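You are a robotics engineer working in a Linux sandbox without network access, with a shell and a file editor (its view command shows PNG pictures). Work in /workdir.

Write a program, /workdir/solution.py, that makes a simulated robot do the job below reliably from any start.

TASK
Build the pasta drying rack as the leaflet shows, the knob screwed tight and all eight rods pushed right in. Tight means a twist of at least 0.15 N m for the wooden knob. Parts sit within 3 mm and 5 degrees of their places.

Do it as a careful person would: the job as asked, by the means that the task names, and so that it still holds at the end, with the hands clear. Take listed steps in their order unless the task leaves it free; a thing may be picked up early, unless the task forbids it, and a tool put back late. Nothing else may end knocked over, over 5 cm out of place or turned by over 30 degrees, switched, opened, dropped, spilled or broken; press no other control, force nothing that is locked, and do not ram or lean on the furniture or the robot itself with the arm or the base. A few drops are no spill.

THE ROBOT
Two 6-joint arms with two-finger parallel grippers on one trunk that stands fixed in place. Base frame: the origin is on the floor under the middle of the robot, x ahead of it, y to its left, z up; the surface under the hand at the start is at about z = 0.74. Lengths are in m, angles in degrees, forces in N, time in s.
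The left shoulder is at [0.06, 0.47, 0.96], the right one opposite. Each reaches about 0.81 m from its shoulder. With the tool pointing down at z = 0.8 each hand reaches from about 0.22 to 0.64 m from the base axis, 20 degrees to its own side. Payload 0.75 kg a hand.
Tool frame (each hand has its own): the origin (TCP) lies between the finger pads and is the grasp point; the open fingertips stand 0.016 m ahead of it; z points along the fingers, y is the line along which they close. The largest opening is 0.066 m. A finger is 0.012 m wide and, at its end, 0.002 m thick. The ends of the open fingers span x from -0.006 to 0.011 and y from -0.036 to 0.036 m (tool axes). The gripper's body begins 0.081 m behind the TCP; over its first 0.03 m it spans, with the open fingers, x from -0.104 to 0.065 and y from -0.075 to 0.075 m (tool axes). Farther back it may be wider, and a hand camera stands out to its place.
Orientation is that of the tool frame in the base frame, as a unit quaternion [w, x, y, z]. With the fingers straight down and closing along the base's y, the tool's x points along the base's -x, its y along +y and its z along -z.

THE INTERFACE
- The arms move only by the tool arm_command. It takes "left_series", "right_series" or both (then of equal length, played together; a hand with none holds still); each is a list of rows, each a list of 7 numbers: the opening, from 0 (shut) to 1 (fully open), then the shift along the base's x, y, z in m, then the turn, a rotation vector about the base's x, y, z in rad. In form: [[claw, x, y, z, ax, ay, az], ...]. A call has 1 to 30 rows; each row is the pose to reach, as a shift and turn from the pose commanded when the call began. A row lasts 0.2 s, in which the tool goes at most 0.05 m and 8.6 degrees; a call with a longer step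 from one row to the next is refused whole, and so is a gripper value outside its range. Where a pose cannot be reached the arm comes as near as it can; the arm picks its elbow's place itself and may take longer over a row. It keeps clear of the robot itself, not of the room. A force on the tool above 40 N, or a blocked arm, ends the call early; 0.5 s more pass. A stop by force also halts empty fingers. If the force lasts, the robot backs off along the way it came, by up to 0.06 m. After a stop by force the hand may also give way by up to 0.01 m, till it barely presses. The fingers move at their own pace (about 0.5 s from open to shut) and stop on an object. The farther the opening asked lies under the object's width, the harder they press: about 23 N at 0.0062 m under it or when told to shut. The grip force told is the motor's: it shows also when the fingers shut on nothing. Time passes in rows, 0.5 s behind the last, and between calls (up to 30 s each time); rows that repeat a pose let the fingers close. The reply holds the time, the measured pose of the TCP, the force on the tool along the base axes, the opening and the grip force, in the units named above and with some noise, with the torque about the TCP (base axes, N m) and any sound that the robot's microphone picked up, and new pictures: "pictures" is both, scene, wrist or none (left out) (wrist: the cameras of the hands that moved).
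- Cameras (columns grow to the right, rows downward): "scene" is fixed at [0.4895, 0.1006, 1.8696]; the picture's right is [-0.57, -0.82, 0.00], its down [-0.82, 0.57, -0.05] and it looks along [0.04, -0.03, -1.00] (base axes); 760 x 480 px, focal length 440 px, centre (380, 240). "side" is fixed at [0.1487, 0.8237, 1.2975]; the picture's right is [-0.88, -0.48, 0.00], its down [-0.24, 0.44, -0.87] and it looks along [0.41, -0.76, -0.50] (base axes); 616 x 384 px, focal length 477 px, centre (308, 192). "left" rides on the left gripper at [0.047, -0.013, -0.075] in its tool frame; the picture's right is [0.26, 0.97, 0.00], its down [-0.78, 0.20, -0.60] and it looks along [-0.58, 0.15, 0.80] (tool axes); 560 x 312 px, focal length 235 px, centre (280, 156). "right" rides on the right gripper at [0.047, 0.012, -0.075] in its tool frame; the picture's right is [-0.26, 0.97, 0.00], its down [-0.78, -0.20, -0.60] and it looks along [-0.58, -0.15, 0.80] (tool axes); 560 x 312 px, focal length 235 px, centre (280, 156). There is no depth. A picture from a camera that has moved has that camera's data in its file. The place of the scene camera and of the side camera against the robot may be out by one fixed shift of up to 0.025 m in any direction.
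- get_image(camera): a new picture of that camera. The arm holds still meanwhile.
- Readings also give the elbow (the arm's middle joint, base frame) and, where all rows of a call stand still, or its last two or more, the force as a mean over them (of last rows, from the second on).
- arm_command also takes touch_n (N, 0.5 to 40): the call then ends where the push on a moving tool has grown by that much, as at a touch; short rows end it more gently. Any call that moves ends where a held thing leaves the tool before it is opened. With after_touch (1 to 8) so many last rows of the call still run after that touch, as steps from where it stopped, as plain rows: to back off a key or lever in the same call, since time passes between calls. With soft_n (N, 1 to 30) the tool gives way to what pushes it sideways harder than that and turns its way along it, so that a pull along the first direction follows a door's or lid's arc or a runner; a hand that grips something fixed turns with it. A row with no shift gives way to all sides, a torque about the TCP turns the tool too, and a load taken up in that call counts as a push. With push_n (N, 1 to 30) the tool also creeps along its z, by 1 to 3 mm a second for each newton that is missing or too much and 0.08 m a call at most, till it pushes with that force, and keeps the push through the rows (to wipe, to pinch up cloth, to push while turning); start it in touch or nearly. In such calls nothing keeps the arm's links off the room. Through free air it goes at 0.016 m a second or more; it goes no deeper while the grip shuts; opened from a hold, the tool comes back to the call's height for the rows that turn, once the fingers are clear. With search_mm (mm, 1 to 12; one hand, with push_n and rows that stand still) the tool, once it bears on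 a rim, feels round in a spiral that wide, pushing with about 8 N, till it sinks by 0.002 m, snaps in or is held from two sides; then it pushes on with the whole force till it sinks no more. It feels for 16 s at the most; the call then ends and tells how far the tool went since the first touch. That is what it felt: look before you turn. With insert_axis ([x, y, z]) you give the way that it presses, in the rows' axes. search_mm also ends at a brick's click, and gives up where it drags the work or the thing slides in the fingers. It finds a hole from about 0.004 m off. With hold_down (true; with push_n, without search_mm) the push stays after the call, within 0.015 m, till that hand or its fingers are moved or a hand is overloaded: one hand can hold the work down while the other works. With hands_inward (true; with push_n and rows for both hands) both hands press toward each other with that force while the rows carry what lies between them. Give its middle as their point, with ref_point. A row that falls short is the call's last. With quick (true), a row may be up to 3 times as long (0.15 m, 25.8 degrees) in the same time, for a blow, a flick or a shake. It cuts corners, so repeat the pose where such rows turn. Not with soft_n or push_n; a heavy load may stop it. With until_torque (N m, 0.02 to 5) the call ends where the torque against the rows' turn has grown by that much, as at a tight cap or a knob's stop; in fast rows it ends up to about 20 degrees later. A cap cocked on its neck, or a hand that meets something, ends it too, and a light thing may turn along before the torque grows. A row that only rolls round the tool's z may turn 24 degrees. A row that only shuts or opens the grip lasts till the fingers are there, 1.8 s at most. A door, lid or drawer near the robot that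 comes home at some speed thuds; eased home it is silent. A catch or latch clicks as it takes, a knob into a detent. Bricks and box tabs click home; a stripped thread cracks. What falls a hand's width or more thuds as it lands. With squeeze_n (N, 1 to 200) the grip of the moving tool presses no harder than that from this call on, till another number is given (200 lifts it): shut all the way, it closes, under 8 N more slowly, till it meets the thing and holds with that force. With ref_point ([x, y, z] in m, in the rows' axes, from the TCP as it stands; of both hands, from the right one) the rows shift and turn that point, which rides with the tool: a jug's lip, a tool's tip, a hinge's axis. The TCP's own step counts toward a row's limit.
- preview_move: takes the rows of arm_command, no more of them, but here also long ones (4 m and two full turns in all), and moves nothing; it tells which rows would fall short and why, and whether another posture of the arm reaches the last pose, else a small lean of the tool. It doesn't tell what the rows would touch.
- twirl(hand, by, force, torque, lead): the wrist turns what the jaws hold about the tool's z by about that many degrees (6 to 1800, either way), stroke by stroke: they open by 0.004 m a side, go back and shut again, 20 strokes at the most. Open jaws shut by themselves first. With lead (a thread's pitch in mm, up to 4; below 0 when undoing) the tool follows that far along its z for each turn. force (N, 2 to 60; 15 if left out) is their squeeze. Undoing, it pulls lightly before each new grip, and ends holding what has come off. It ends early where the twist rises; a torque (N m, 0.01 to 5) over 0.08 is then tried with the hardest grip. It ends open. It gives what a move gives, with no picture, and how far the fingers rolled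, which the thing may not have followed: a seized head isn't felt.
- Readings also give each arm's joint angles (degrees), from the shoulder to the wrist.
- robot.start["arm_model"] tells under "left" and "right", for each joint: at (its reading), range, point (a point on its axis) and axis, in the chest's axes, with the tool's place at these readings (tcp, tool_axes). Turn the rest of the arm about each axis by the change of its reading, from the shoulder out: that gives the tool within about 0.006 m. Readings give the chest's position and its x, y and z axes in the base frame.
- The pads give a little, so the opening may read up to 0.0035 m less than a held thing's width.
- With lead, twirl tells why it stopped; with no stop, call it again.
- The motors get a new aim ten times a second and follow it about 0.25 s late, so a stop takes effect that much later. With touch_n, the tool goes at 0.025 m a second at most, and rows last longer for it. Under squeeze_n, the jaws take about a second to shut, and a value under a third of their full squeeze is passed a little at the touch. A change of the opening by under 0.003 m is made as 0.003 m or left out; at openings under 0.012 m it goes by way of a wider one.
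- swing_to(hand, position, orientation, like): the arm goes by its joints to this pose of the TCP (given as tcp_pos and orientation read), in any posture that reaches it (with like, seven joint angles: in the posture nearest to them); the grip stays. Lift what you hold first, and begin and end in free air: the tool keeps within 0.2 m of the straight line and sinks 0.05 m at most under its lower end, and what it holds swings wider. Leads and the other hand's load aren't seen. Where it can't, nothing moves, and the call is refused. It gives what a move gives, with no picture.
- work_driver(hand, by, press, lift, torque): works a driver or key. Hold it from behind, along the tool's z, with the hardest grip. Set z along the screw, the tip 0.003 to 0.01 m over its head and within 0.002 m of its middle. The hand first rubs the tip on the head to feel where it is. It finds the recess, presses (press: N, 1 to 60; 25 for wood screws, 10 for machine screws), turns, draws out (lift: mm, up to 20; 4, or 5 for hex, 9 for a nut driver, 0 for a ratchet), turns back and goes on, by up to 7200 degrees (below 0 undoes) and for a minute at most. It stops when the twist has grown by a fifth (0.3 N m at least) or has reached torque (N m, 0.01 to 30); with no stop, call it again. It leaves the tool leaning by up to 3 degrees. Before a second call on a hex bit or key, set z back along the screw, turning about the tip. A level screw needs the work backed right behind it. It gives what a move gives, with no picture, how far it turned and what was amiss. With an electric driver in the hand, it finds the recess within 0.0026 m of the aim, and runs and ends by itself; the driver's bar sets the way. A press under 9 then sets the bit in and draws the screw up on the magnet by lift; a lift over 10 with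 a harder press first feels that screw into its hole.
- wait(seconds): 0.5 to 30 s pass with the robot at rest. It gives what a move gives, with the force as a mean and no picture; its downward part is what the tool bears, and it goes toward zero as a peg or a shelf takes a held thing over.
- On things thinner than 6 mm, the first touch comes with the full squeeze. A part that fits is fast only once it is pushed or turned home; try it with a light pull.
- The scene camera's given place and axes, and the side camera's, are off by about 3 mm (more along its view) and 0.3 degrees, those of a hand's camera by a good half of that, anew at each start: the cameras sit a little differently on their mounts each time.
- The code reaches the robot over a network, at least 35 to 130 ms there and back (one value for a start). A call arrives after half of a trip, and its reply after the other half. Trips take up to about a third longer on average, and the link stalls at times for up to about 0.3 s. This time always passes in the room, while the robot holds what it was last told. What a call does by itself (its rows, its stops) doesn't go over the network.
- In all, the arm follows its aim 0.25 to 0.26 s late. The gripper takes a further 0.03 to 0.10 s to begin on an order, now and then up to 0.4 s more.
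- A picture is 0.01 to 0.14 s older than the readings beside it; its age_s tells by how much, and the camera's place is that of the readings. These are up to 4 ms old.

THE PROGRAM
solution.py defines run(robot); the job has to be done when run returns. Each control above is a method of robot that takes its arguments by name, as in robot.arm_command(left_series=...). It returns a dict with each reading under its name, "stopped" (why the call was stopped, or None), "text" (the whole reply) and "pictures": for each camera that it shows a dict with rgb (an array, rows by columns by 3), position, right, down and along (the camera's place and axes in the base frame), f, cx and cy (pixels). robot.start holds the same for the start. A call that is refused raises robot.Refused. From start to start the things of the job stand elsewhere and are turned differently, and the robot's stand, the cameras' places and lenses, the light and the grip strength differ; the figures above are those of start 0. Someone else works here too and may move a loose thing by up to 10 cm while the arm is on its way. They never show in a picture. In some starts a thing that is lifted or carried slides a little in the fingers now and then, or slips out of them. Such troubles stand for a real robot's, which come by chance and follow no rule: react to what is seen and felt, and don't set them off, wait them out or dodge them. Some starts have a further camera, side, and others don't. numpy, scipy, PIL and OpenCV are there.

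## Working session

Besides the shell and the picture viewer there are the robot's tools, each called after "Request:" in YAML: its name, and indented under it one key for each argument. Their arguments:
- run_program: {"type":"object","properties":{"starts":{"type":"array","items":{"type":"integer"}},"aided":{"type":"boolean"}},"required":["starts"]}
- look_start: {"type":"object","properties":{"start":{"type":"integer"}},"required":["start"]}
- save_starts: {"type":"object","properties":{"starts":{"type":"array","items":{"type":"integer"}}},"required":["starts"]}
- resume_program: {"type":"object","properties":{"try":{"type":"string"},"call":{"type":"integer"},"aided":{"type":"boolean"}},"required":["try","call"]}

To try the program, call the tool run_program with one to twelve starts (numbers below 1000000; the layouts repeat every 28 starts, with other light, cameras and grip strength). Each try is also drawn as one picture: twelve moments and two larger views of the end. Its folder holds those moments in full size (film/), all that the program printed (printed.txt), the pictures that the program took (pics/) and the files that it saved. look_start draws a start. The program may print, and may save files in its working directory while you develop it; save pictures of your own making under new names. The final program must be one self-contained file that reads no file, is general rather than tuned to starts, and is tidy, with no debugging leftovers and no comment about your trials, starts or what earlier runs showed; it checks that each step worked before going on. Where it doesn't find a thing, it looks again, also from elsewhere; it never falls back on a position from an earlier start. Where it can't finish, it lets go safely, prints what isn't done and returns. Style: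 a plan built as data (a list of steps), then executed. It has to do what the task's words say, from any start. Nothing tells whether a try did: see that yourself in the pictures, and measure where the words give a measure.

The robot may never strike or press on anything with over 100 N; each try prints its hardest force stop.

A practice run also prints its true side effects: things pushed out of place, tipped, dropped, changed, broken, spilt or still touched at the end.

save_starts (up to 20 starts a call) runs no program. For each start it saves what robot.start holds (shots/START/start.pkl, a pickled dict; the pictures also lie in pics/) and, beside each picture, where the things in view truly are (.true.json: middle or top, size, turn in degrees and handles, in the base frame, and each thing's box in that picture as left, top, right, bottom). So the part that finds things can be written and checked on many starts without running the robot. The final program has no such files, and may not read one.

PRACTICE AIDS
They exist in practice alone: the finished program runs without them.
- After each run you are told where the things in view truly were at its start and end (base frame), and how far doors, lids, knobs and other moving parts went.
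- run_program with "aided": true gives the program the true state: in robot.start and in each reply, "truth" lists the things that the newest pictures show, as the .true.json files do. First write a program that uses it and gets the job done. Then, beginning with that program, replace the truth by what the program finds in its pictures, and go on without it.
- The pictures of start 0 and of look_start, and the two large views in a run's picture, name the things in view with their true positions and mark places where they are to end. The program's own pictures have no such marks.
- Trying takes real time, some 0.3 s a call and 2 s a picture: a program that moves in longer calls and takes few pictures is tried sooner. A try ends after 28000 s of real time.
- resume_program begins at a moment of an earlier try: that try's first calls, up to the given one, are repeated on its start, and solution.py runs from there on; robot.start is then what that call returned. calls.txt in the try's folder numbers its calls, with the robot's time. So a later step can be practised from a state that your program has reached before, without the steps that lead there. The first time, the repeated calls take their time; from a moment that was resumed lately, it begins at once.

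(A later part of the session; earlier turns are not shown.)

Request:
run_program:
  starts: [343,345,346,347,348,349,350,351,352,353,354,355]
  aided: true

```text
start 343: the program ran to its end; ended at 1557 s after 840 calls; force stops 0; side effects: none; picture: runs/045_start343/film.png
truly, at the start (base frame, m): marble foot middle [0.586, 0.157, 0.752], turned 70.0 degrees; square post middle [0.656, 0.318, 0.886], turned -90.0 degrees; pale hub middle [0.605, -0.054, 0.753], turned 156.0 degrees; green spacer middle [0.456, -0.051, 0.751], turned 23.0 degrees; dark hub middle [0.701, 0.554, 0.753], turned -33.0 degrees; rod middle [0.428, 0.425, 0.76], turned -58.0 degrees; rod middle [0.45, 0.392, 0.76], turned -58.0 degrees; rod middle [0.471, 0.358, 0.76], turned -58.0 degrees; rod middle [0.492, 0.324, 0.76], turned -58.0 degrees; rod middle [0.431, -0.171, 0.76], turned -115.0 degrees; rod middle [0.415, -0.207, 0.76], turned -115.0 degrees; rod middle [0.398, -0.243, 0.76], turned -115.0 degrees; rod middle [0.381, -0.279, 0.76], turned -115.0 degrees; wooden knob middle [0.664, -0.16, 0.755], turned -69.0 degrees; rod rest middle [0.46, 0.375, 0.749], turned -58.0 degrees; rod rest middle [0.406, -0.225, 0.749], turned -115.0 degrees
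truly, at the end (base frame, m): marble foot middle [0.318, 0.078, 0.752], turned 74.0 degrees; square post middle [0.318, 0.078, 0.88], turned -106.0 degrees; pale hub middle [0.318, 0.078, 0.942], turned 164.0 degrees; green spacer middle [0.318, 0.078, 0.966], turned -16.0 degrees; dark hub middle [0.318, 0.078, 0.99], turned 29.0 degrees; rod middle [0.406, 0.122, 0.987], turned -63.0 degrees; rod middle [0.271, 0.164, 0.986], turned 29.0 degrees; rod middle [0.224, 0.105, 0.938], turned -106.0 degrees; rod middle [0.347, 0.172, 0.938], turned 163.0 degrees; rod middle [0.293, -0.017, 0.939], turned 172.0 degrees; rod middle [0.413, 0.051, 0.938], turned -16.0 degrees; rod middle [0.367, -0.007, 0.986], turned -151.0 degrees; rod middle [0.232, 0.03, 0.986], turned 119.0 degrees; wooden knob middle [0.318, 0.078, 1.018], turned -32.0 degrees; rod rest middle [0.46, 0.375, 0.749], turned -58.0 degrees
The knob is down, with a twist of 0.37 N m as read at the wrist.
The rack is built.

start 345: the program ran to its end; ended at 1495 s after 792 calls; force stops 0; side effects: none; picture: runs/045_start345/film.png
truly, at the start (base frame, m): marble foot middle [0.454, -0.051, 0.752], turned 102.0 degrees; square post middle [0.563, 0.15, 0.886], turned -54.0 degrees; pale hub middle [0.646, -0.094, 0.753], turned 31.0 degrees; green spacer middle [0.679, -0.224, 0.751], turned -105.0 degrees; dark hub middle [0.675, 0.154, 0.753], turned -96.0 degrees; rod middle [0.442, 0.395, 0.76], turned -93.0 degrees; rod middle [0.44, 0.355, 0.76], turned -93.0 degrees; rod middle [0.438, 0.315, 0.76], turned -93.0 degrees; rod middle [0.435, 0.275, 0.76], turned -93.0 degrees; rod middle [0.418, -0.202, 0.76], turned -69.0 degrees; rod middle [0.432, -0.24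, 0.76], turned -69.0 degrees; rod middle [0.446, -0.277, 0.76], turned -69.0 degrees; rod middle [0.461, -0.314, 0.76], turned -69.0 degrees; wooden knob middle [0.646, -0.428, 0.755], turned -55.0 degrees; rod rest middle [0.439, -0.258, 0.749], turned -69.0 degrees; post holder middle [0.563, 0.15, 0.755], turned -54.0 degrees
truly, at the end (base frame, m): marble foot middle [0.324, 0.07, 0.752], turned 92.0 degrees; square post middle [0.324, 0.07, 0.88], turned -88.0 degrees; pale hub middle [0.324, 0.07, 0.942], turned 92.0 degrees; green spacer middle [0.324, 0.07, 0.966], turned 3.0 degrees; dark hub middle [0.324, 0.07, 0.99], turned -133.0 degrees; rod middle [0.251, 0.136, 0.986], turned -133.0 degrees; rod middle [0.391, 0.143, 0.986], turned 138.0 degrees; rod middle [0.422, 0.073, 0.938], turned 92.0 degrees; rod middle [0.319, 0.168, 0.939], turned -178.0 degrees; rod middle [0.329, -0.028, 0.938], turned 2.0 degrees; rod middle [0.226, 0.064, 0.938], turned -85.0 degrees; rod middle [0.256, -0.001, 0.986], turned -44.0 degrees; rod middle [0.396, 0.003, 0.988], turned 45.0 degrees; wooden knob middle [0.324, 0.07, 1.018], turned -48.0 degrees; rod rest middle [0.439, 0.335, 0.749], turned -93.0 degrees
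The knob is down, with a twist of 0.33 N m as read at the wrist.
The rack is built.

start 346: the program ran to its end; ended at 1561 s after 791 calls; force stops 0; side effects: none; picture: runs/045_start346/film.png
truly, at the start (base frame, m): marble foot middle [0.506, 0.003, 0.752], turned 2.0 degrees; square post middle [0.716, 0.159, 0.886], turned -76.0 degrees; pale hub middle [0.534, -0.144, 0.753], turned 9.0 degrees; green spacer middle [0.626, -0.103, 0.751], turned -174.0 degrees; dark hub middle [0.579, 0.18, 0.753], turned 166.0 degrees; rod middle [0.407, 0.342, 0.76], turned -92.0 degrees; rod middle [0.406, 0.302, 0.76], turned -92.0 degrees; rod middle [0.405, 0.262, 0.76], turned -92.0 degrees; rod middle [0.404, 0.222, 0.76], turned -92.0 degrees; rod middle [0.488, -0.271, 0.76], turned -94.0 degrees; rod middle [0.485, -0.31, 0.76], turned -94.0 degrees; rod middle [0.481, -0.35, 0.76], turned -94.0 degrees; rod middle [0.478, -0.39, 0.76], turned -94.0 degrees; wooden knob middle [0.63, -0.369, 0.755], turned -165.0 degrees; rod rest middle [0.406, 0.282, 0.749], turned -92.0 degrees; rod rest middle [0.483, -0.33, 0.749], turned -94.0 degrees
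truly, at the end (base frame, m): marble foot middle [0.301, -0.063, 0.752], turned -16.0 degrees; square post middle [0.302, -0.063, 0.88], turned 164.0 degrees; pale hub middle [0.301, -0.062, 0.942], turned -106.0 degrees; green spacer middle [0.301, -0.062, 0.966], turned 164.0 degrees; dark hub middle [0.301, -0.062, 0.99], turned 119.0 degrees; rod middle [0.388, -0.016, 0.986], turned 119.0 degrees; rod middle [0.255, 0.024, 0.986], turned -151.0 degrees; rod middle [0.206, -0.036, 0.939], turned -106.0 degrees; rod middle [0.33, 0.032, 0.939], turned -17.0 degrees; rod middle [0.272, -0.156, 0.938], turned -16.0 degrees; rod middle [0.396, -0.089, 0.938], turned 73.0 degrees; rod middle [0.35, -0.148, 0.986], turned 29.0 degrees; rod middle [0.216, -0.11, 0.987], turned -60.0 degrees; wooden knob middle [0.302, -0.063, 1.018], turned -38.0 degrees; rod rest middle [0.405, 0.28, 0.749], turned -92.0 degrees; rod rest middle [0.483, -0.33, 0.749], turned -94.0 degrees
The knob is down, with a twist of 0.33 N m as read at the wrist.
The rack is built.

start 347: the program ran to its end; ended at 2182 s after 1149 calls; force stops 0; side effects: none; picture: runs/045_start347/film.png
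truly, at the start (base frame, m): marble foot middle [0.579, 0.044, 0.752], turned 50.0 degrees; square post middle [0.722, 0.269, 0.886], turned -78.0 degrees; pale hub middle [0.629, -0.155, 0.753], turned 22.0 degrees; green spacer middle [0.617, -0.241, 0.751], turned -130.0 degrees; dark hub middle [0.712, 0.372, 0.753], turned 5.0 degrees; rod middle [0.511, 0.337, 0.76], turned -117.0 degrees; rod middle [0.493, 0.301, 0.76], turned -117.0 degrees; rod middle [0.475, 0.266, 0.76], turned -117.0 degrees; rod middle [0.457, 0.23, 0.76], turned -117.0 degrees; rod middle [0.42, -0.22, 0.76], turned -94.0 degrees; rod middle [0.418, -0.26, 0.76], turned -94.0 degrees; rod middle [0.415, -0.3, 0.76], turned -94.0 degrees; rod middle [0.412, -0.34, 0.76], turned -94.0 degrees; wooden knob middle [0.503, -0.442, 0.755], turned 60.0 degrees; rod rest middle [0.416, -0.28, 0.749], turned -94.0 degrees; rod rest middle [0.484, 0.284, 0.749], turned -117.0 degrees
truly, at the end (base frame, m): marble foot middle [0.339, 0.088, 0.752], turned 44.0 degrees; square post middle [0.339, 0.088, 0.88], turned 134.0 degrees; pale hub middle [0.34, 0.088, 0.942], turned 43.0 degrees; green spacer middle [0.339, 0.089, 0.966], turned -47.0 degrees; dark hub middle [0.339, 0.088, 0.99], turned -1.0 degrees; rod middle [0.241, 0.09, 0.986], turned -91.0 degrees; rod middle [0.342, 0.186, 0.986], turned 179.0 degrees; rod middle [0.412, 0.155, 0.938], turned 134.0 degrees; rod middle [0.271, 0.161, 0.938], turned -129.0 degrees; rod middle [0.409, 0.018, 0.938], turned -136.0 degrees; rod middle [0.267, 0.021, 0.938], turned 134.0 degrees; rod middle [0.337, -0.01, 0.986], turned 179.0 degrees; rod middle [0.438, 0.084, 0.986], turned 79.0 degrees; wooden knob middle [0.339, 0.088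, 1.018], turned -4.0 degrees; rod rest middle [0.416, -0.279, 0.749], turned -94.0 degrees
The knob is down, with a twist of 0.33 N m as read at the wrist.
The rack is built.

start 348: the program ran to its end; ended at 1686 s after 855 calls; force stops 0; side effects: none; picture: runs/045_start348/film.png
truly, at the start (base frame, m): marble foot middle [0.476, 0.054, 0.752], turned 140.0 degrees; square post middle [0.721, 0.18, 0.886], turned -83.0 degrees; pale hub middle [0.653, -0.355, 0.753], turned 96.0 degrees; green spacer middle [0.535, -0.163, 0.751], turned -162.0 degrees; dark hub middle [0.749, 0.392, 0.753], turned 27.0 degrees; rod middle [0.587, 0.331, 0.76], turned -103.0 degrees; rod middle [0.578, 0.292, 0.76], turned -103.0 degrees; rod middle [0.569, 0.253, 0.76], turned -103.0 degrees; rod middle [0.56, 0.214, 0.76], turned -103.0 degrees; rod middle [0.488, -0.268, 0.76], turned -79.0 degrees; rod middle [0.495, -0.307, 0.76], turned -79.0 degrees; rod middle [0.502, -0.347, 0.76], turned -79.0 degrees; rod middle [0.51, -0.386, 0.76], turned -79.0 degrees; wooden knob middle [0.731, -0.382, 0.755], turned 42.0 degrees; rod rest middle [0.499, -0.327, 0.749], turned -79.0 degrees; rod rest middle [0.573, 0.273, 0.749], turned -103.0 degrees
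truly, at the end (base frame, m): marble foot middle [0.346, 0.09, 0.752], turned 139.0 degrees; square post middle [0.346, 0.09, 0.88], turned 139.0 degrees; pale hub middle [0.346, 0.09, 0.942], turned 139.0 degrees; green spacer middle [0.346, 0.09, 0.966], turned 139.0 degrees; dark hub middle [0.345, 0.09, 0.99], turned 4.0 degrees; rod middle [0.444, 0.097, 0.988], turned -77.0 degrees; rod middle [0.339, 0.188, 0.986], turned -176.0 degrees; rod middle [0.272, 0.155, 0.938], turned -139.0 degrees; rod middle [0.411, 0.165, 0.938], turned 139.0 degrees; rod middle [0.281, 0.016, 0.938], turned 49.0 degrees; rod middle [0.42, 0.026, 0.938], turned 46.0 degrees; rod middle [0.353, -0.008, 0.987], turned 2.0 degrees; rod middle [0.248, 0.084, 0.987], turned -86.0 degrees; wooden knob middle [0.346, 0.09, 1.018], turned 70.0 degrees; rod rest middle [0.498, -0.32, 0.749], turned -79.0 degrees
Mishap in the step 'slide the dark hub onto the post': the fingers have no room at the dark hub.
The knob is down, with a twist of 0.31 N m as read at the wrist.
Mishap in the step 'push rod 3 into the dark hub': the left arm was stopped in row 5 (left hand): the held thing left the tool.
The rack is built.

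start 349: the program ran to its end; ended at 1937 s after 943 calls; force stops 0; side effects: none; picture: runs/045_start349/film.png
truly, at the start (base frame, m): marble foot middle [0.529, 0.174, 0.752], turned 12.0 degrees; square post middle [0.661, 0.485, 0.886], turned -119.0 degrees; pale hub middle [0.619, -0.017, 0.753], turned 86.0 degrees; green spacer middle [0.422, -0.217, 0.751], turned 12.0 degrees; dark hub middle [0.501, 0.578, 0.753], turned 45.0 degrees; rod middle [0.417, 0.443, 0.76], turned -73.0 degrees; rod middle [0.429, 0.405, 0.76], turned -73.0 degrees; rod middle [0.441, 0.367, 0.76], turned -73.0 degrees; rod middle [0.453, 0.329, 0.76], turned -73.0 degrees; rod middle [0.429, 0.009, 0.76], turned -63.0 degrees; rod middle [0.447, -0.027, 0.76], turned -63.0 degrees; rod middle [0.466, -0.063, 0.76], turned -63.0 degrees; rod middle [0.484, -0.098, 0.76], turned -63.0 degrees; wooden knob middle [0.737, -0.189, 0.755], turned -109.0 degrees; rod rest middle [0.457, -0.045, 0.749], turned -63.0 degrees; rod rest middle [0.435, 0.386, 0.749], turned -73.0 degrees
truly, at the end (base frame, m): marble foot middle [0.345, 0.126, 0.752], turned 14.0 degrees; square post middle [0.345, 0.127, 0.88], turned 103.0 degrees; pale hub middle [0.346, 0.127, 0.942], turned -167.0 degrees; green spacer middle [0.345, 0.126, 0.966], turned 12.0 degrees; dark hub middle [0.345, 0.127, 0.99], turned -32.0 degrees; rod middle [0.429, 0.075, 0.987], turned 57.0 degrees; rod middle [0.261, 0.178, 0.987], turned -122.0 degrees; rod middle [0.398, 0.21, 0.986], turned 148.0 degrees; rod middle [0.441, 0.148, 0.938], turned 103.0 degrees; rod middle [0.324, 0.223, 0.938], turned 12.0 degrees; rod middle [0.369, 0.031, 0.938], turned 13.0 degrees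; rod middle [0.249, 0.106, 0.938], turned -77.0 degrees; rod middle [0.291, 0.044, 0.986], turned -33.0 degrees; wooden knob middle [0.345, 0.127, 1.018], turned -7.0 degrees; rod rest middle [0.437, 0.382, 0.749], turned -73.0 degrees
Mishap in the step 'slide the pale hub onto the post': the fingers have no room at the pale hub.
Mishap in the step 'slide the pale hub onto the post': the pale hub is not where it was.
The knob is down, with a twist of 0.42 N m as read at the wrist.
The rack is built.

start 350: the program ran to its end; ended at 1775 s after 951 calls; force stops 0; side effects: none; picture: runs/045_start350/film.png
truly, at the start (base frame, m): marble foot middle [0.485, 0.013, 0.752], turned 47.0 degrees; square post middle [0.653, 0.185, 0.886], turned -82.0 degrees; pale hub middle [0.578, -0.17, 0.753], turned -136.0 degrees; green spacer middle [0.766, -0.398, 0.751], turned -157.0 degrees; dark hub middle [0.634, 0.378, 0.753], turned 22.0 degrees; rod middle [0.393, 0.356, 0.76], turned -58.0 degrees; rod middle [0.415, 0.323, 0.76], turned -58.0 degrees; rod middle [0.436, 0.289, 0.76], turned -58.0 degrees; rod middle [0.457, 0.255, 0.76], turned -58.0 degrees; rod middle [0.378, -0.161, 0.76], turned -76.0 degrees; rod middle [0.388, -0.2, 0.76], turned -76.0 degrees; rod middle [0.398, -0.238, 0.76], turned -76.0 degrees; rod middle [0.408, -0.277, 0.76], turned -76.0 degrees; wooden knob middle [0.618, -0.272, 0.755], turned -94.0 degrees; rod rest middle [0.393, -0.219, 0.749], turned -76.0 degrees; rod rest middle [0.425, 0.306, 0.749], turned -58.0 degrees
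truly, at the end (base frame, m): marble foot middle [0.341, 0.094, 0.752], turned 50.0 degrees; square post middle [0.341, 0.094, 0.88], turned 140.0 degrees; pale hub middle [0.342, 0.094, 0.942], turned -41.0 degrees; green spacer middle [0.341, 0.094, 0.966], turned -131.0 degrees; dark hub middle [0.342, 0.094, 0.99], turned 5.0 degrees; rod middle [0.44, 0.1, 0.986], turned 95.0 degrees; rod middle [0.332, 0.192, 0.986], turned 5.0 degrees; rod middle [0.268, 0.16, 0.938], turned 41.0 degrees; rod middle [0.407, 0.167, 0.939], turned -41.0 degrees; rod middle [0.276, 0.02, 0.938], turned 48.0 degrees; rod middle [0.417, 0.031, 0.939], turned 49.0 degrees; rod middle [0.352, -0.004, 0.986], turned 5.0 degrees; rod middle [0.244, 0.085, 0.987], turned -84.0 degrees; wooden knob middle [0.341, 0.094, 1.018], turned -102.0 degrees; rod rest middle [0.427, 0.303, 0.749], turned -57.0 degrees
The knob is down, with a twist of 0.37 N m as read at the wrist.
The rack is built.

start 351: the program ran to its end; ended at 2307 s after 1225 calls; force stops 0; side effects: none; picture: runs/045_start351/film.png
truly, at the start (base frame, m): marble foot middle [0.613, -0.102, 0.752], turned 25.0 degrees; square post middle [0.693, 0.265, 0.886], turned -88.0 degrees; pale hub middle [0.48, -0.481, 0.753], turned 90.0 degrees; green spacer middle [0.404, -0.055, 0.751], turned -132.0 degrees; dark hub middle [0.56, 0.084, 0.753], turned 70.0 degrees; rod middle [0.396, 0.355, 0.76], turned -98.0 degrees; rod middle [0.391, 0.315, 0.76], turned -98.0 degrees; rod middle [0.385, 0.276, 0.76], turned -98.0 degrees; rod middle [0.379, 0.236, 0.76], turned -98.0 degrees; rod middle [0.428, -0.26, 0.76], turned -98.0 degrees; rod middle [0.422, -0.299, 0.76], turned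 -98.0 degrees; rod middle [0.417, -0.339, 0.76], turned -98.0 degrees; rod middle [0.411, -0.379, 0.76], turned -98.0 degrees; wooden knob middle [0.566, -0.472, 0.755], turned 167.0 degrees; rod rest middle [0.419, -0.319, 0.749], turned -98.0 degrees; rod rest middle [0.388, 0.296, 0.749], turned -98.0 degrees
truly, at the end (base frame, m): marble foot middle [0.343, -0.086, 0.752], turned 39.0 degrees; square post middle [0.343, -0.086, 0.88], turned -141.0 degrees; pale hub middle [0.343, -0.087, 0.942], turned 129.0 degrees; green spacer middle [0.343, -0.086, 0.966], turned -51.0 degrees; dark hub middle [0.343, -0.087, 0.99], turned -6.0 degrees; rod middle [0.245, -0.078, 0.986], turned -96.0 degrees; rod middle [0.353, 0.011, 0.986], turned 175.0 degrees; rod middle [0.421, -0.025, 0.938], turned 127.0 degrees; rod middle [0.281, -0.009, 0.937], turned 30.0 degrees; rod middle [0.404, -0.163, 0.939], turned -141.0 degrees; rod middle [0.266, -0.148, 0.939], turned 36.0 degrees; rod middle [0.333, -0.184, 0.986], turned -7.0 degrees; rod middle [0.44, -0.096, 0.986], turned 84.0 degrees; wooden knob middle [0.343, -0.086, 1.018], turned -89.0 degrees; rod rest middle [0.419, -0.318, 0.749], turned -98.0 degrees; rod rest middle [0.388, 0.294, 0.749], turned -98.0 degrees
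Mishap in the step 'bring the foot within reach': the foot did not come along.
The knob is down, with a twist of 0.33 N m as read at the wrist.
Mishap in the step 'push rod 3 into the pale hub': the left arm was stopped in row 9 (left hand): the held thing left the tool.
The rack is built.

start 352: the program ran to its end; ended at 1515 s after 809 calls; force stops 0; side effects: none; picture: runs/045_start352/film.png
truly, at the start (base frame, m): marble foot middle [0.449, 0.121, 0.752], turned -176.0 degrees; square post middle [0.669, 0.37, 0.886], turned -112.0 degrees; pale hub middle [0.521, -0.156, 0.753], turned -179.0 degrees; green spacer middle [0.572, -0.075, 0.751], turned 160.0 degrees; dark hub middle [0.61, 0.215, 0.753], turned 159.0 degrees; rod middle [0.408, 0.422, 0.76], turned -118.0 degrees; rod middle [0.389, 0.387, 0.76], turned -118.0 degrees; rod middle [0.371, 0.351, 0.76], turned -118.0 degrees; rod middle [0.352, 0.316, 0.76], turned -118.0 degrees; rod middle [0.358, -0.154, 0.76], turned -82.0 degrees; rod middle [0.364, -0.193, 0.76], turned -82.0 degrees; rod middle [0.37, -0.233, 0.76], turned -82.0 degrees; rod middle [0.376, -0.272, 0.76], turned -82.0 degrees; wooden knob middle [0.716, -0.228, 0.755], turned 179.0 degrees; rod rest middle [0.367, -0.213, 0.749], turned -82.0 degrees; rod rest middle [0.38, 0.369, 0.749], turned -118.0 degrees
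truly, at the end (base frame, m): marble foot middle [0.293, 0.064, 0.752], turned -178.0 degrees; square post middle [0.293, 0.064, 0.88], turned -178.0 degrees; pale hub middle [0.293, 0.064, 0.942], turned -178.0 degrees; green spacer middle [0.293, 0.063, 0.966], turned -178.0 degrees; dark hub middle [0.293, 0.064, 0.99], turned 137.0 degrees; rod middle [0.22, 0.13, 0.987], turned -133.0 degrees; rod middle [0.361, 0.135, 0.986], turned 137.0 degrees; rod middle [0.391, 0.066, 0.938], turned 92.0 degrees; rod middle [0.288, 0.162, 0.938], turned -171.0 degrees; rod middle [0.294, -0.035, 0.938], turned -179.0 degrees; rod middle [0.194, 0.061, 0.938], turned 92.0 degrees; rod middle [0.225, -0.008, 0.986], turned -43.0 degrees; rod middle [0.364, -0.004, 0.987], turned 46.0 degrees; wooden knob middle [0.293, 0.064, 1.018], turned -158.0 degrees; rod rest middle [0.379, 0.366, 0.749], turned -118.0 degrees
The knob is down, with a twist of 0.36 N m as read at the wrist.
The rack is built.

start 353: the program ran to its end; ended at 1508 s after 791 calls; force stops 0; side effects: none; picture: runs/045_start353/film.png
truly, at the start (base frame, m): marble foot middle [0.533, 0.077, 0.752], turned 148.0 degrees; square post middle [0.77, 0.233, 0.886], turned -63.0 degrees; pale hub middle [0.479, -0.084, 0.753], turned 88.0 degrees; green spacer middle [0.755, -0.407, 0.751], turned -179.0 degrees; dark hub middle [0.756, 0.415, 0.753], turned -125.0 degrees; rod middle [0.504, 0.405, 0.76], turned -89.0 degrees; rod middle [0.504, 0.365, 0.76], turned -89.0 degrees; rod middle [0.504, 0.325, 0.76], turned -89.0 degrees; rod middle [0.505, 0.285, 0.76], turned -89.0 degrees; rod middle [0.507, -0.218, 0.76], turned -126.0 degrees; rod middle [0.483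, -0.251, 0.76], turned -126.0 degrees; rod middle [0.46, -0.283, 0.76], turned -126.0 degrees; rod middle [0.436, -0.315, 0.76], turned -126.0 degrees; wooden knob middle [0.689, -0.371, 0.755], turned -85.0 degrees; rod rest middle [0.472, -0.267, 0.749], turned -126.0 degrees; rod rest middle [0.504, 0.345, 0.749], turned -89.0 degrees
truly, at the end (base frame, m): marble foot middle [0.324, 0.079, 0.752], turned 148.0 degrees; square post middle [0.324, 0.079, 0.88], turned -122.0 degrees; pale hub middle [0.324, 0.079, 0.942], turned 148.0 degrees; green spacer middle [0.324, 0.079, 0.966], turned -122.0 degrees; dark hub middle [0.324, 0.079, 0.99], turned -77.0 degrees; rod middle [0.42, 0.099, 0.986], turned 102.0 degrees; rod middle [0.302, 0.175, 0.986], turned -167.0 degrees; rod middle [0.24, 0.13, 0.938], turned -122.0 degrees; rod middle [0.377, 0.162, 0.939], turned 147.0 degrees; rod middle [0.271, -0.004, 0.938], turned 148.0 degrees; rod middle [0.408, 0.028, 0.938], turned -122.0 degrees; rod middle [0.348, -0.017, 0.986], turned -166.0 degrees; rod middle [0.228, 0.057, 0.988], turned 104.0 degrees; wooden knob middle [0.324, 0.079, 1.018], turned -70.0 degrees; rod rest middle [0.504, 0.345, 0.749], turned -90.0 degrees
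The knob is down, with a twist of 0.38 N m as read at the wrist.
The rack is built.

start 354: the program ran to its end; ended at 2064 s after 1083 calls; force stops 0; side effects: none; picture: runs/045_start354/film.png
truly, at the start (base frame, m): marble foot middle [0.529, -0.018, 0.752], turned 21.0 degrees; square post middle [0.643, 0.297, 0.886], turned -89.0 degrees; pale hub middle [0.775, -0.367, 0.753], turned -133.0 degrees; green spacer middle [0.657, -0.326, 0.751], turned -4.0 degrees; dark hub middle [0.542, 0.16, 0.753], turned 46.0 degrees; rod middle [0.459, 0.394, 0.76], turned -101.0 degrees; rod middle [0.452, 0.355, 0.76], turned -101.0 degrees; rod middle [0.444, 0.315, 0.76], turned -101.0 degrees; rod middle [0.437, 0.276, 0.76], turned -101.0 degrees; rod middle [0.461, -0.212, 0.76], turned -98.0 degrees; rod middle [0.456, -0.251, 0.76], turned -98.0 degrees; rod middle [0.45, -0.291, 0.76], turned -98.0 degrees; rod middle [0.445, -0.33, 0.76], turned -98.0 degrees; wooden knob middle [0.438, -0.401, 0.755], turned -66.0 degrees; rod rest middle [0.453, -0.271, 0.749], turned -98.0 degrees; rod rest middle [0.448, 0.335, 0.749], turned -101.0 degrees
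truly, at the end (base frame, m): marble foot middle [0.326, 0.073, 0.752], turned 22.0 degrees; square post middle [0.326, 0.073, 0.88], turned -158.0 degrees; pale hub middle [0.326, 0.072, 0.942], turned -158.0 degrees; green spacer middle [0.326, 0.074, 0.966], turned 23.0 degrees; dark hub middle [0.326, 0.073, 0.99], turned -23.0 degrees; rod middle [0.235, 0.111, 0.986], turned -113.0 degrees; rod middle [0.363, 0.163, 0.986], turned 159.0 degrees; rod middle [0.417, 0.11, 0.938], turned 113.0 degrees; rod middle [0.289, 0.163, 0.938], turned -151.0 degrees; rod middle [0.361, -0.019, 0.939], turned -165.0 degrees; rod middle [0.234, 0.037, 0.938], turned 112.0 degrees; rod middle [0.287, -0.018, 0.986], turned 157.0 degrees; rod middle [0.417, 0.037, 0.986], turned 68.0 degrees; wooden knob middle [0.326, 0.073, 1.018], turned -109.0 degrees; rod rest middle [0.448, 0.334, 0.749], turned -101.0 degrees
The knob is down, with a twist of 0.29 N m as read at the wrist.
Mishap in the step 'push rod 2 into the pale hub': the rod 5 and its place are not both to be seen.
Mishap in the step 'push rod 3 into the pale hub': the left arm was stopped in row 8 (left hand): the held thing left the tool.
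The rack is built.

start 355: the program ran to its end; ended at 1709 s after 847 calls; force stops 0; side effects: none; picture: runs/045_start355/film.png
truly, at the start (base frame, m): marble foot middle [0.444, -0.04, 0.752], turned 20.0 degrees; square post middle [0.695, 0.266, 0.886], turned -56.0 degrees; pale hub middle [0.545, -0.466, 0.753], turned 135.0 degrees; green spacer middle [0.58, -0.104, 0.751], turned 108.0 degrees; dark hub middle [0.486, 0.482, 0.753], turned -96.0 degrees; rod middle [0.376, 0.358, 0.76], turned -95.0 degrees; rod middle [0.373, 0.318, 0.76], turned -95.0 degrees; rod middle [0.37, 0.278, 0.76], turned -95.0 degrees; rod middle [0.367, 0.238, 0.76], turned -95.0 degrees; rod middle [0.429, -0.234, 0.76], turned -103.0 degrees; rod middle [0.42, -0.273, 0.76], turned -103.0 degrees; rod middle [0.411, -0.312, 0.76], turned -103.0 degrees; rod middle [0.402, -0.351, 0.76], turned -103.0 degrees; wooden knob middle [0.65, -0.469, 0.755], turned 132.0 degrees; rod rest middle [0.416, -0.293, 0.749], turned -103.0 degrees; rod rest middle [0.372, 0.298, 0.749], turned -95.0 degrees
truly, at the end (base frame, m): marble foot middle [0.32, -0.079, 0.752], turned 19.0 degrees; square post middle [0.32, -0.079, 0.88], turned -161.0 degrees; pale hub middle [0.32, -0.079, 0.942], turned 109.0 degrees; green spacer middle [0.32, -0.079, 0.966], turned -161.0 degrees; dark hub middle [0.32, -0.079, 0.99], turned 154.0 degrees; rod middle [0.23, -0.037, 0.986], turned -116.0 degrees; rod middle [0.365, 0.008, 0.986], turned -27.0 degrees; rod middle [0.414, -0.049, 0.938], turned 100.0 degrees; rod middle [0.29, 0.014, 0.938], turned 18.0 degrees; rod middle [0.352, -0.172, 0.938], turned -161.0 degrees; rod middle [0.227, -0.112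, 0.938], turned -63.0 degrees; rod middle [0.278, -0.168, 0.986], turned 155.0 degrees; rod middle [0.408, -0.122, 0.987], turned -117.0 degrees; wooden knob middle [0.32, -0.079, 1.018], turned -126.0 degrees; rod rest middle [0.371, 0.296, 0.749], turned -95.0 degrees; rod rest middle [0.416, -0.292, 0.749], turned -103.0 degrees
Mishap in the step 'slide the dark hub onto the post': the dark hub is not where it was.
The knob is down, with a twist of 0.29 N m as read at the wrist.
Mishap in the step 'push rod 3 into the dark hub': the left arm was stopped in row 6 (left hand): the held thing left the tool.
The rack is built.
```

```bash
cd /workdir; grep -H "TROUBLE\|in hand" runs/045_*/notes.txt | sed 's/runs.045_start//; s/.notes.txt//; s/; the commanded.*//' | cut -c1-200; diff -r dev/src dev/src_045 && echo same
```

```text
348:[206] TROUBLE the fingers have no room at the dark hub 
348:[691] TROUBLE the left arm was stopped in row 5 (left hand): the held thing left the tool
349:[153] TROUBLE the fingers have no room at the pale hub 
349:[186] TROUBLE the pale hub is not where it was 
351:[82] TROUBLE the foot did not come along 
351:[723] TROUBLE the left arm was stopped in row 9 (left hand): the held thing left the tool
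354:[541] in hand rod 5 90 {np.str_('rod 5'): 0.8519907849683248} [ 13.39  -0.06   3.71   0.02 -17.84   0.02]
354:[541] TROUBLE the rod 5 and its place are not both to be seen 
354:[653] TROUBLE the left arm was stopped in row 8 (left hand): the held thing left the tool
355:[215] TROUBLE the dark hub is not where it was 
355:[687] TROUBLE the left arm was stopped in row 6 (left hand): the held thing left the tool
same
```

```bash
cd /workdir; cat dev/final.py; python3 dev/final.py /tmp/final_check.py; wc /tmp/final_check.py; cat dev/head.txt; cat dev/src/90_run.py
```

```text
# final.py -> solution.py : the program without the development lines
import glob,re,ast,sys
lines=''.join(open(f).read() for f in sorted(glob.glob('/workdir/dev/src/*.py'))).split('\n')
s='\n'.join(l for l in lines if not re.match(r'\s*(note|keep_fit|servo_log|checkpoint)\(',l) and not l.endswith('# dev'))
s=open('/workdir/dev/head.txt').read()+s
T=ast.parse(s); open(sys.argv[1] if len(sys.argv)>1 else '/workdir/solution.py','w').write(s)
import builtins,collections
loads=collections.Counter(n.id for n in ast.walk(T) if isinstance(n,ast.Name) and isinstance(n.ctx,ast.Load))
attrs=collections.Counter(n.attr for n in ast.walk(T) if isinstance(n,ast.Attribute) and isinstance(n.ctx,ast.Load))
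top=set()
for n in T.body:
    if isinstance(n,(ast.FunctionDef,ast.ClassDef)): top.add(n.name)
    elif isinstance(n,ast.Assign): top|={m.id for t in n.targets for m in ast.walk(t) if isinstance(m,ast.Name) and isinstance(m.ctx,ast.Store)}
    elif isinstance(n,(ast.Import,ast.ImportFrom)): top|={a.asname or a.name for a in n.names}
print('unused top',[n for n in top if not loads[n]])
for c in T.body:
    for f in (c.body if isinstance(c,ast.ClassDef) else [c]):
        if isinstance(f,ast.FunctionDef):
            st={n.id for n in ast.walk(f) if isinstance(n,ast.Name) and isinstance(n.ctx,ast.Store)}|{a.arg for a in ast.walk(f) if isinstance(a,ast.arg)}|{n.name for n in ast.walk(f) if isinstance(n,(ast.FunctionDef,ast.ExceptHandler)) and n is not f and n.name}
            ld={n.id for n in ast.walk(f) if isinstance(n,ast.Name) and isinstance(n.ctx,ast.Load)}
            if st-ld-{'_','self'}: print('unused',f.name,st-ld-{'_','self'})
            if ld-st-top-set(dir(builtins)): print('UNDEFINED',f.name,ld-st-top-set(dir(builtins)))
            if c is not f and not attrs[f.name] and not f.name.startswith('__'): print('unused method',f.name)
print('unused attrs',{n.attr for n in ast.walk(T) if isinstance(n,ast.Attribute) and isinstance(n.ctx,ast.Store) and not attrs[n.attr]})
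L=s.split('\n'); print(len(L),'lines; over 120:',sum(len(l)>120 for l in L),'over 130:',sum(len(l)>130 for l in L))
unused top []
unused review {'places'}
unused put_down {'place'}
unused shift {'place'}
unused attrs set()
2717 lines; over 120: 0 over 130: 0
  2716  16263 138040 /tmp/final_check.py
"""Builds the pasta drying rack: foot, post, pale hub, spacer, dark hub, knob and eight rods.

The parts are found by fitting their shapes to the pictures, which also tell the errors of the arms and cameras.
One hand joins each part while the other hand's camera watches, and each joint is checked before the next step.
The steps are listed in PLAN, at the end of the file.
"""


def run(robot):
    build(Rack(World(Link(robot))), PLAN)
```

```bash
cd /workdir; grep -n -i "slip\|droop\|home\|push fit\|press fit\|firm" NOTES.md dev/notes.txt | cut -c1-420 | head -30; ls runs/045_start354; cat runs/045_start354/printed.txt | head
```

```text
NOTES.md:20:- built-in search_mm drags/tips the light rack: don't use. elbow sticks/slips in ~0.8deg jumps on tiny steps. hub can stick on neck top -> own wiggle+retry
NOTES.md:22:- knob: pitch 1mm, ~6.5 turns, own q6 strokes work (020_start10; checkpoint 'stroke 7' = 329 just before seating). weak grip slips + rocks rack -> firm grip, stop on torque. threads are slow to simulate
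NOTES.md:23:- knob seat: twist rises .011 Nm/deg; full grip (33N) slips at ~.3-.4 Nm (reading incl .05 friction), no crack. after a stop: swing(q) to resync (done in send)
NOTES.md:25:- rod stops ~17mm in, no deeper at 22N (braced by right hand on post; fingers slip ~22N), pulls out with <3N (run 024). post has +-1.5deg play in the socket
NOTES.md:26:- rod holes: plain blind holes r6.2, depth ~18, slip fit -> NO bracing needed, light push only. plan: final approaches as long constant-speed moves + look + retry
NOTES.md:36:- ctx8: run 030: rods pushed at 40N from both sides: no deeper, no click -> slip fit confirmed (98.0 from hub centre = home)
calls.txt
film
film.png
fits.pkl
log.pkl
notes.txt
pics
printed.txt
servo.pkl
solution.py
states.pkl
The knob is down, with a twist of 0.29 N m as read at the wrist.
Mishap in the step 'push rod 2 into the pale hub': the rod 5 and its place are not both to be seen.
Mishap in the step 'push rod 3 into the pale hub': the left arm was stopped in row 8 (left hand): the held thing left the tool.
The rack is built.
```

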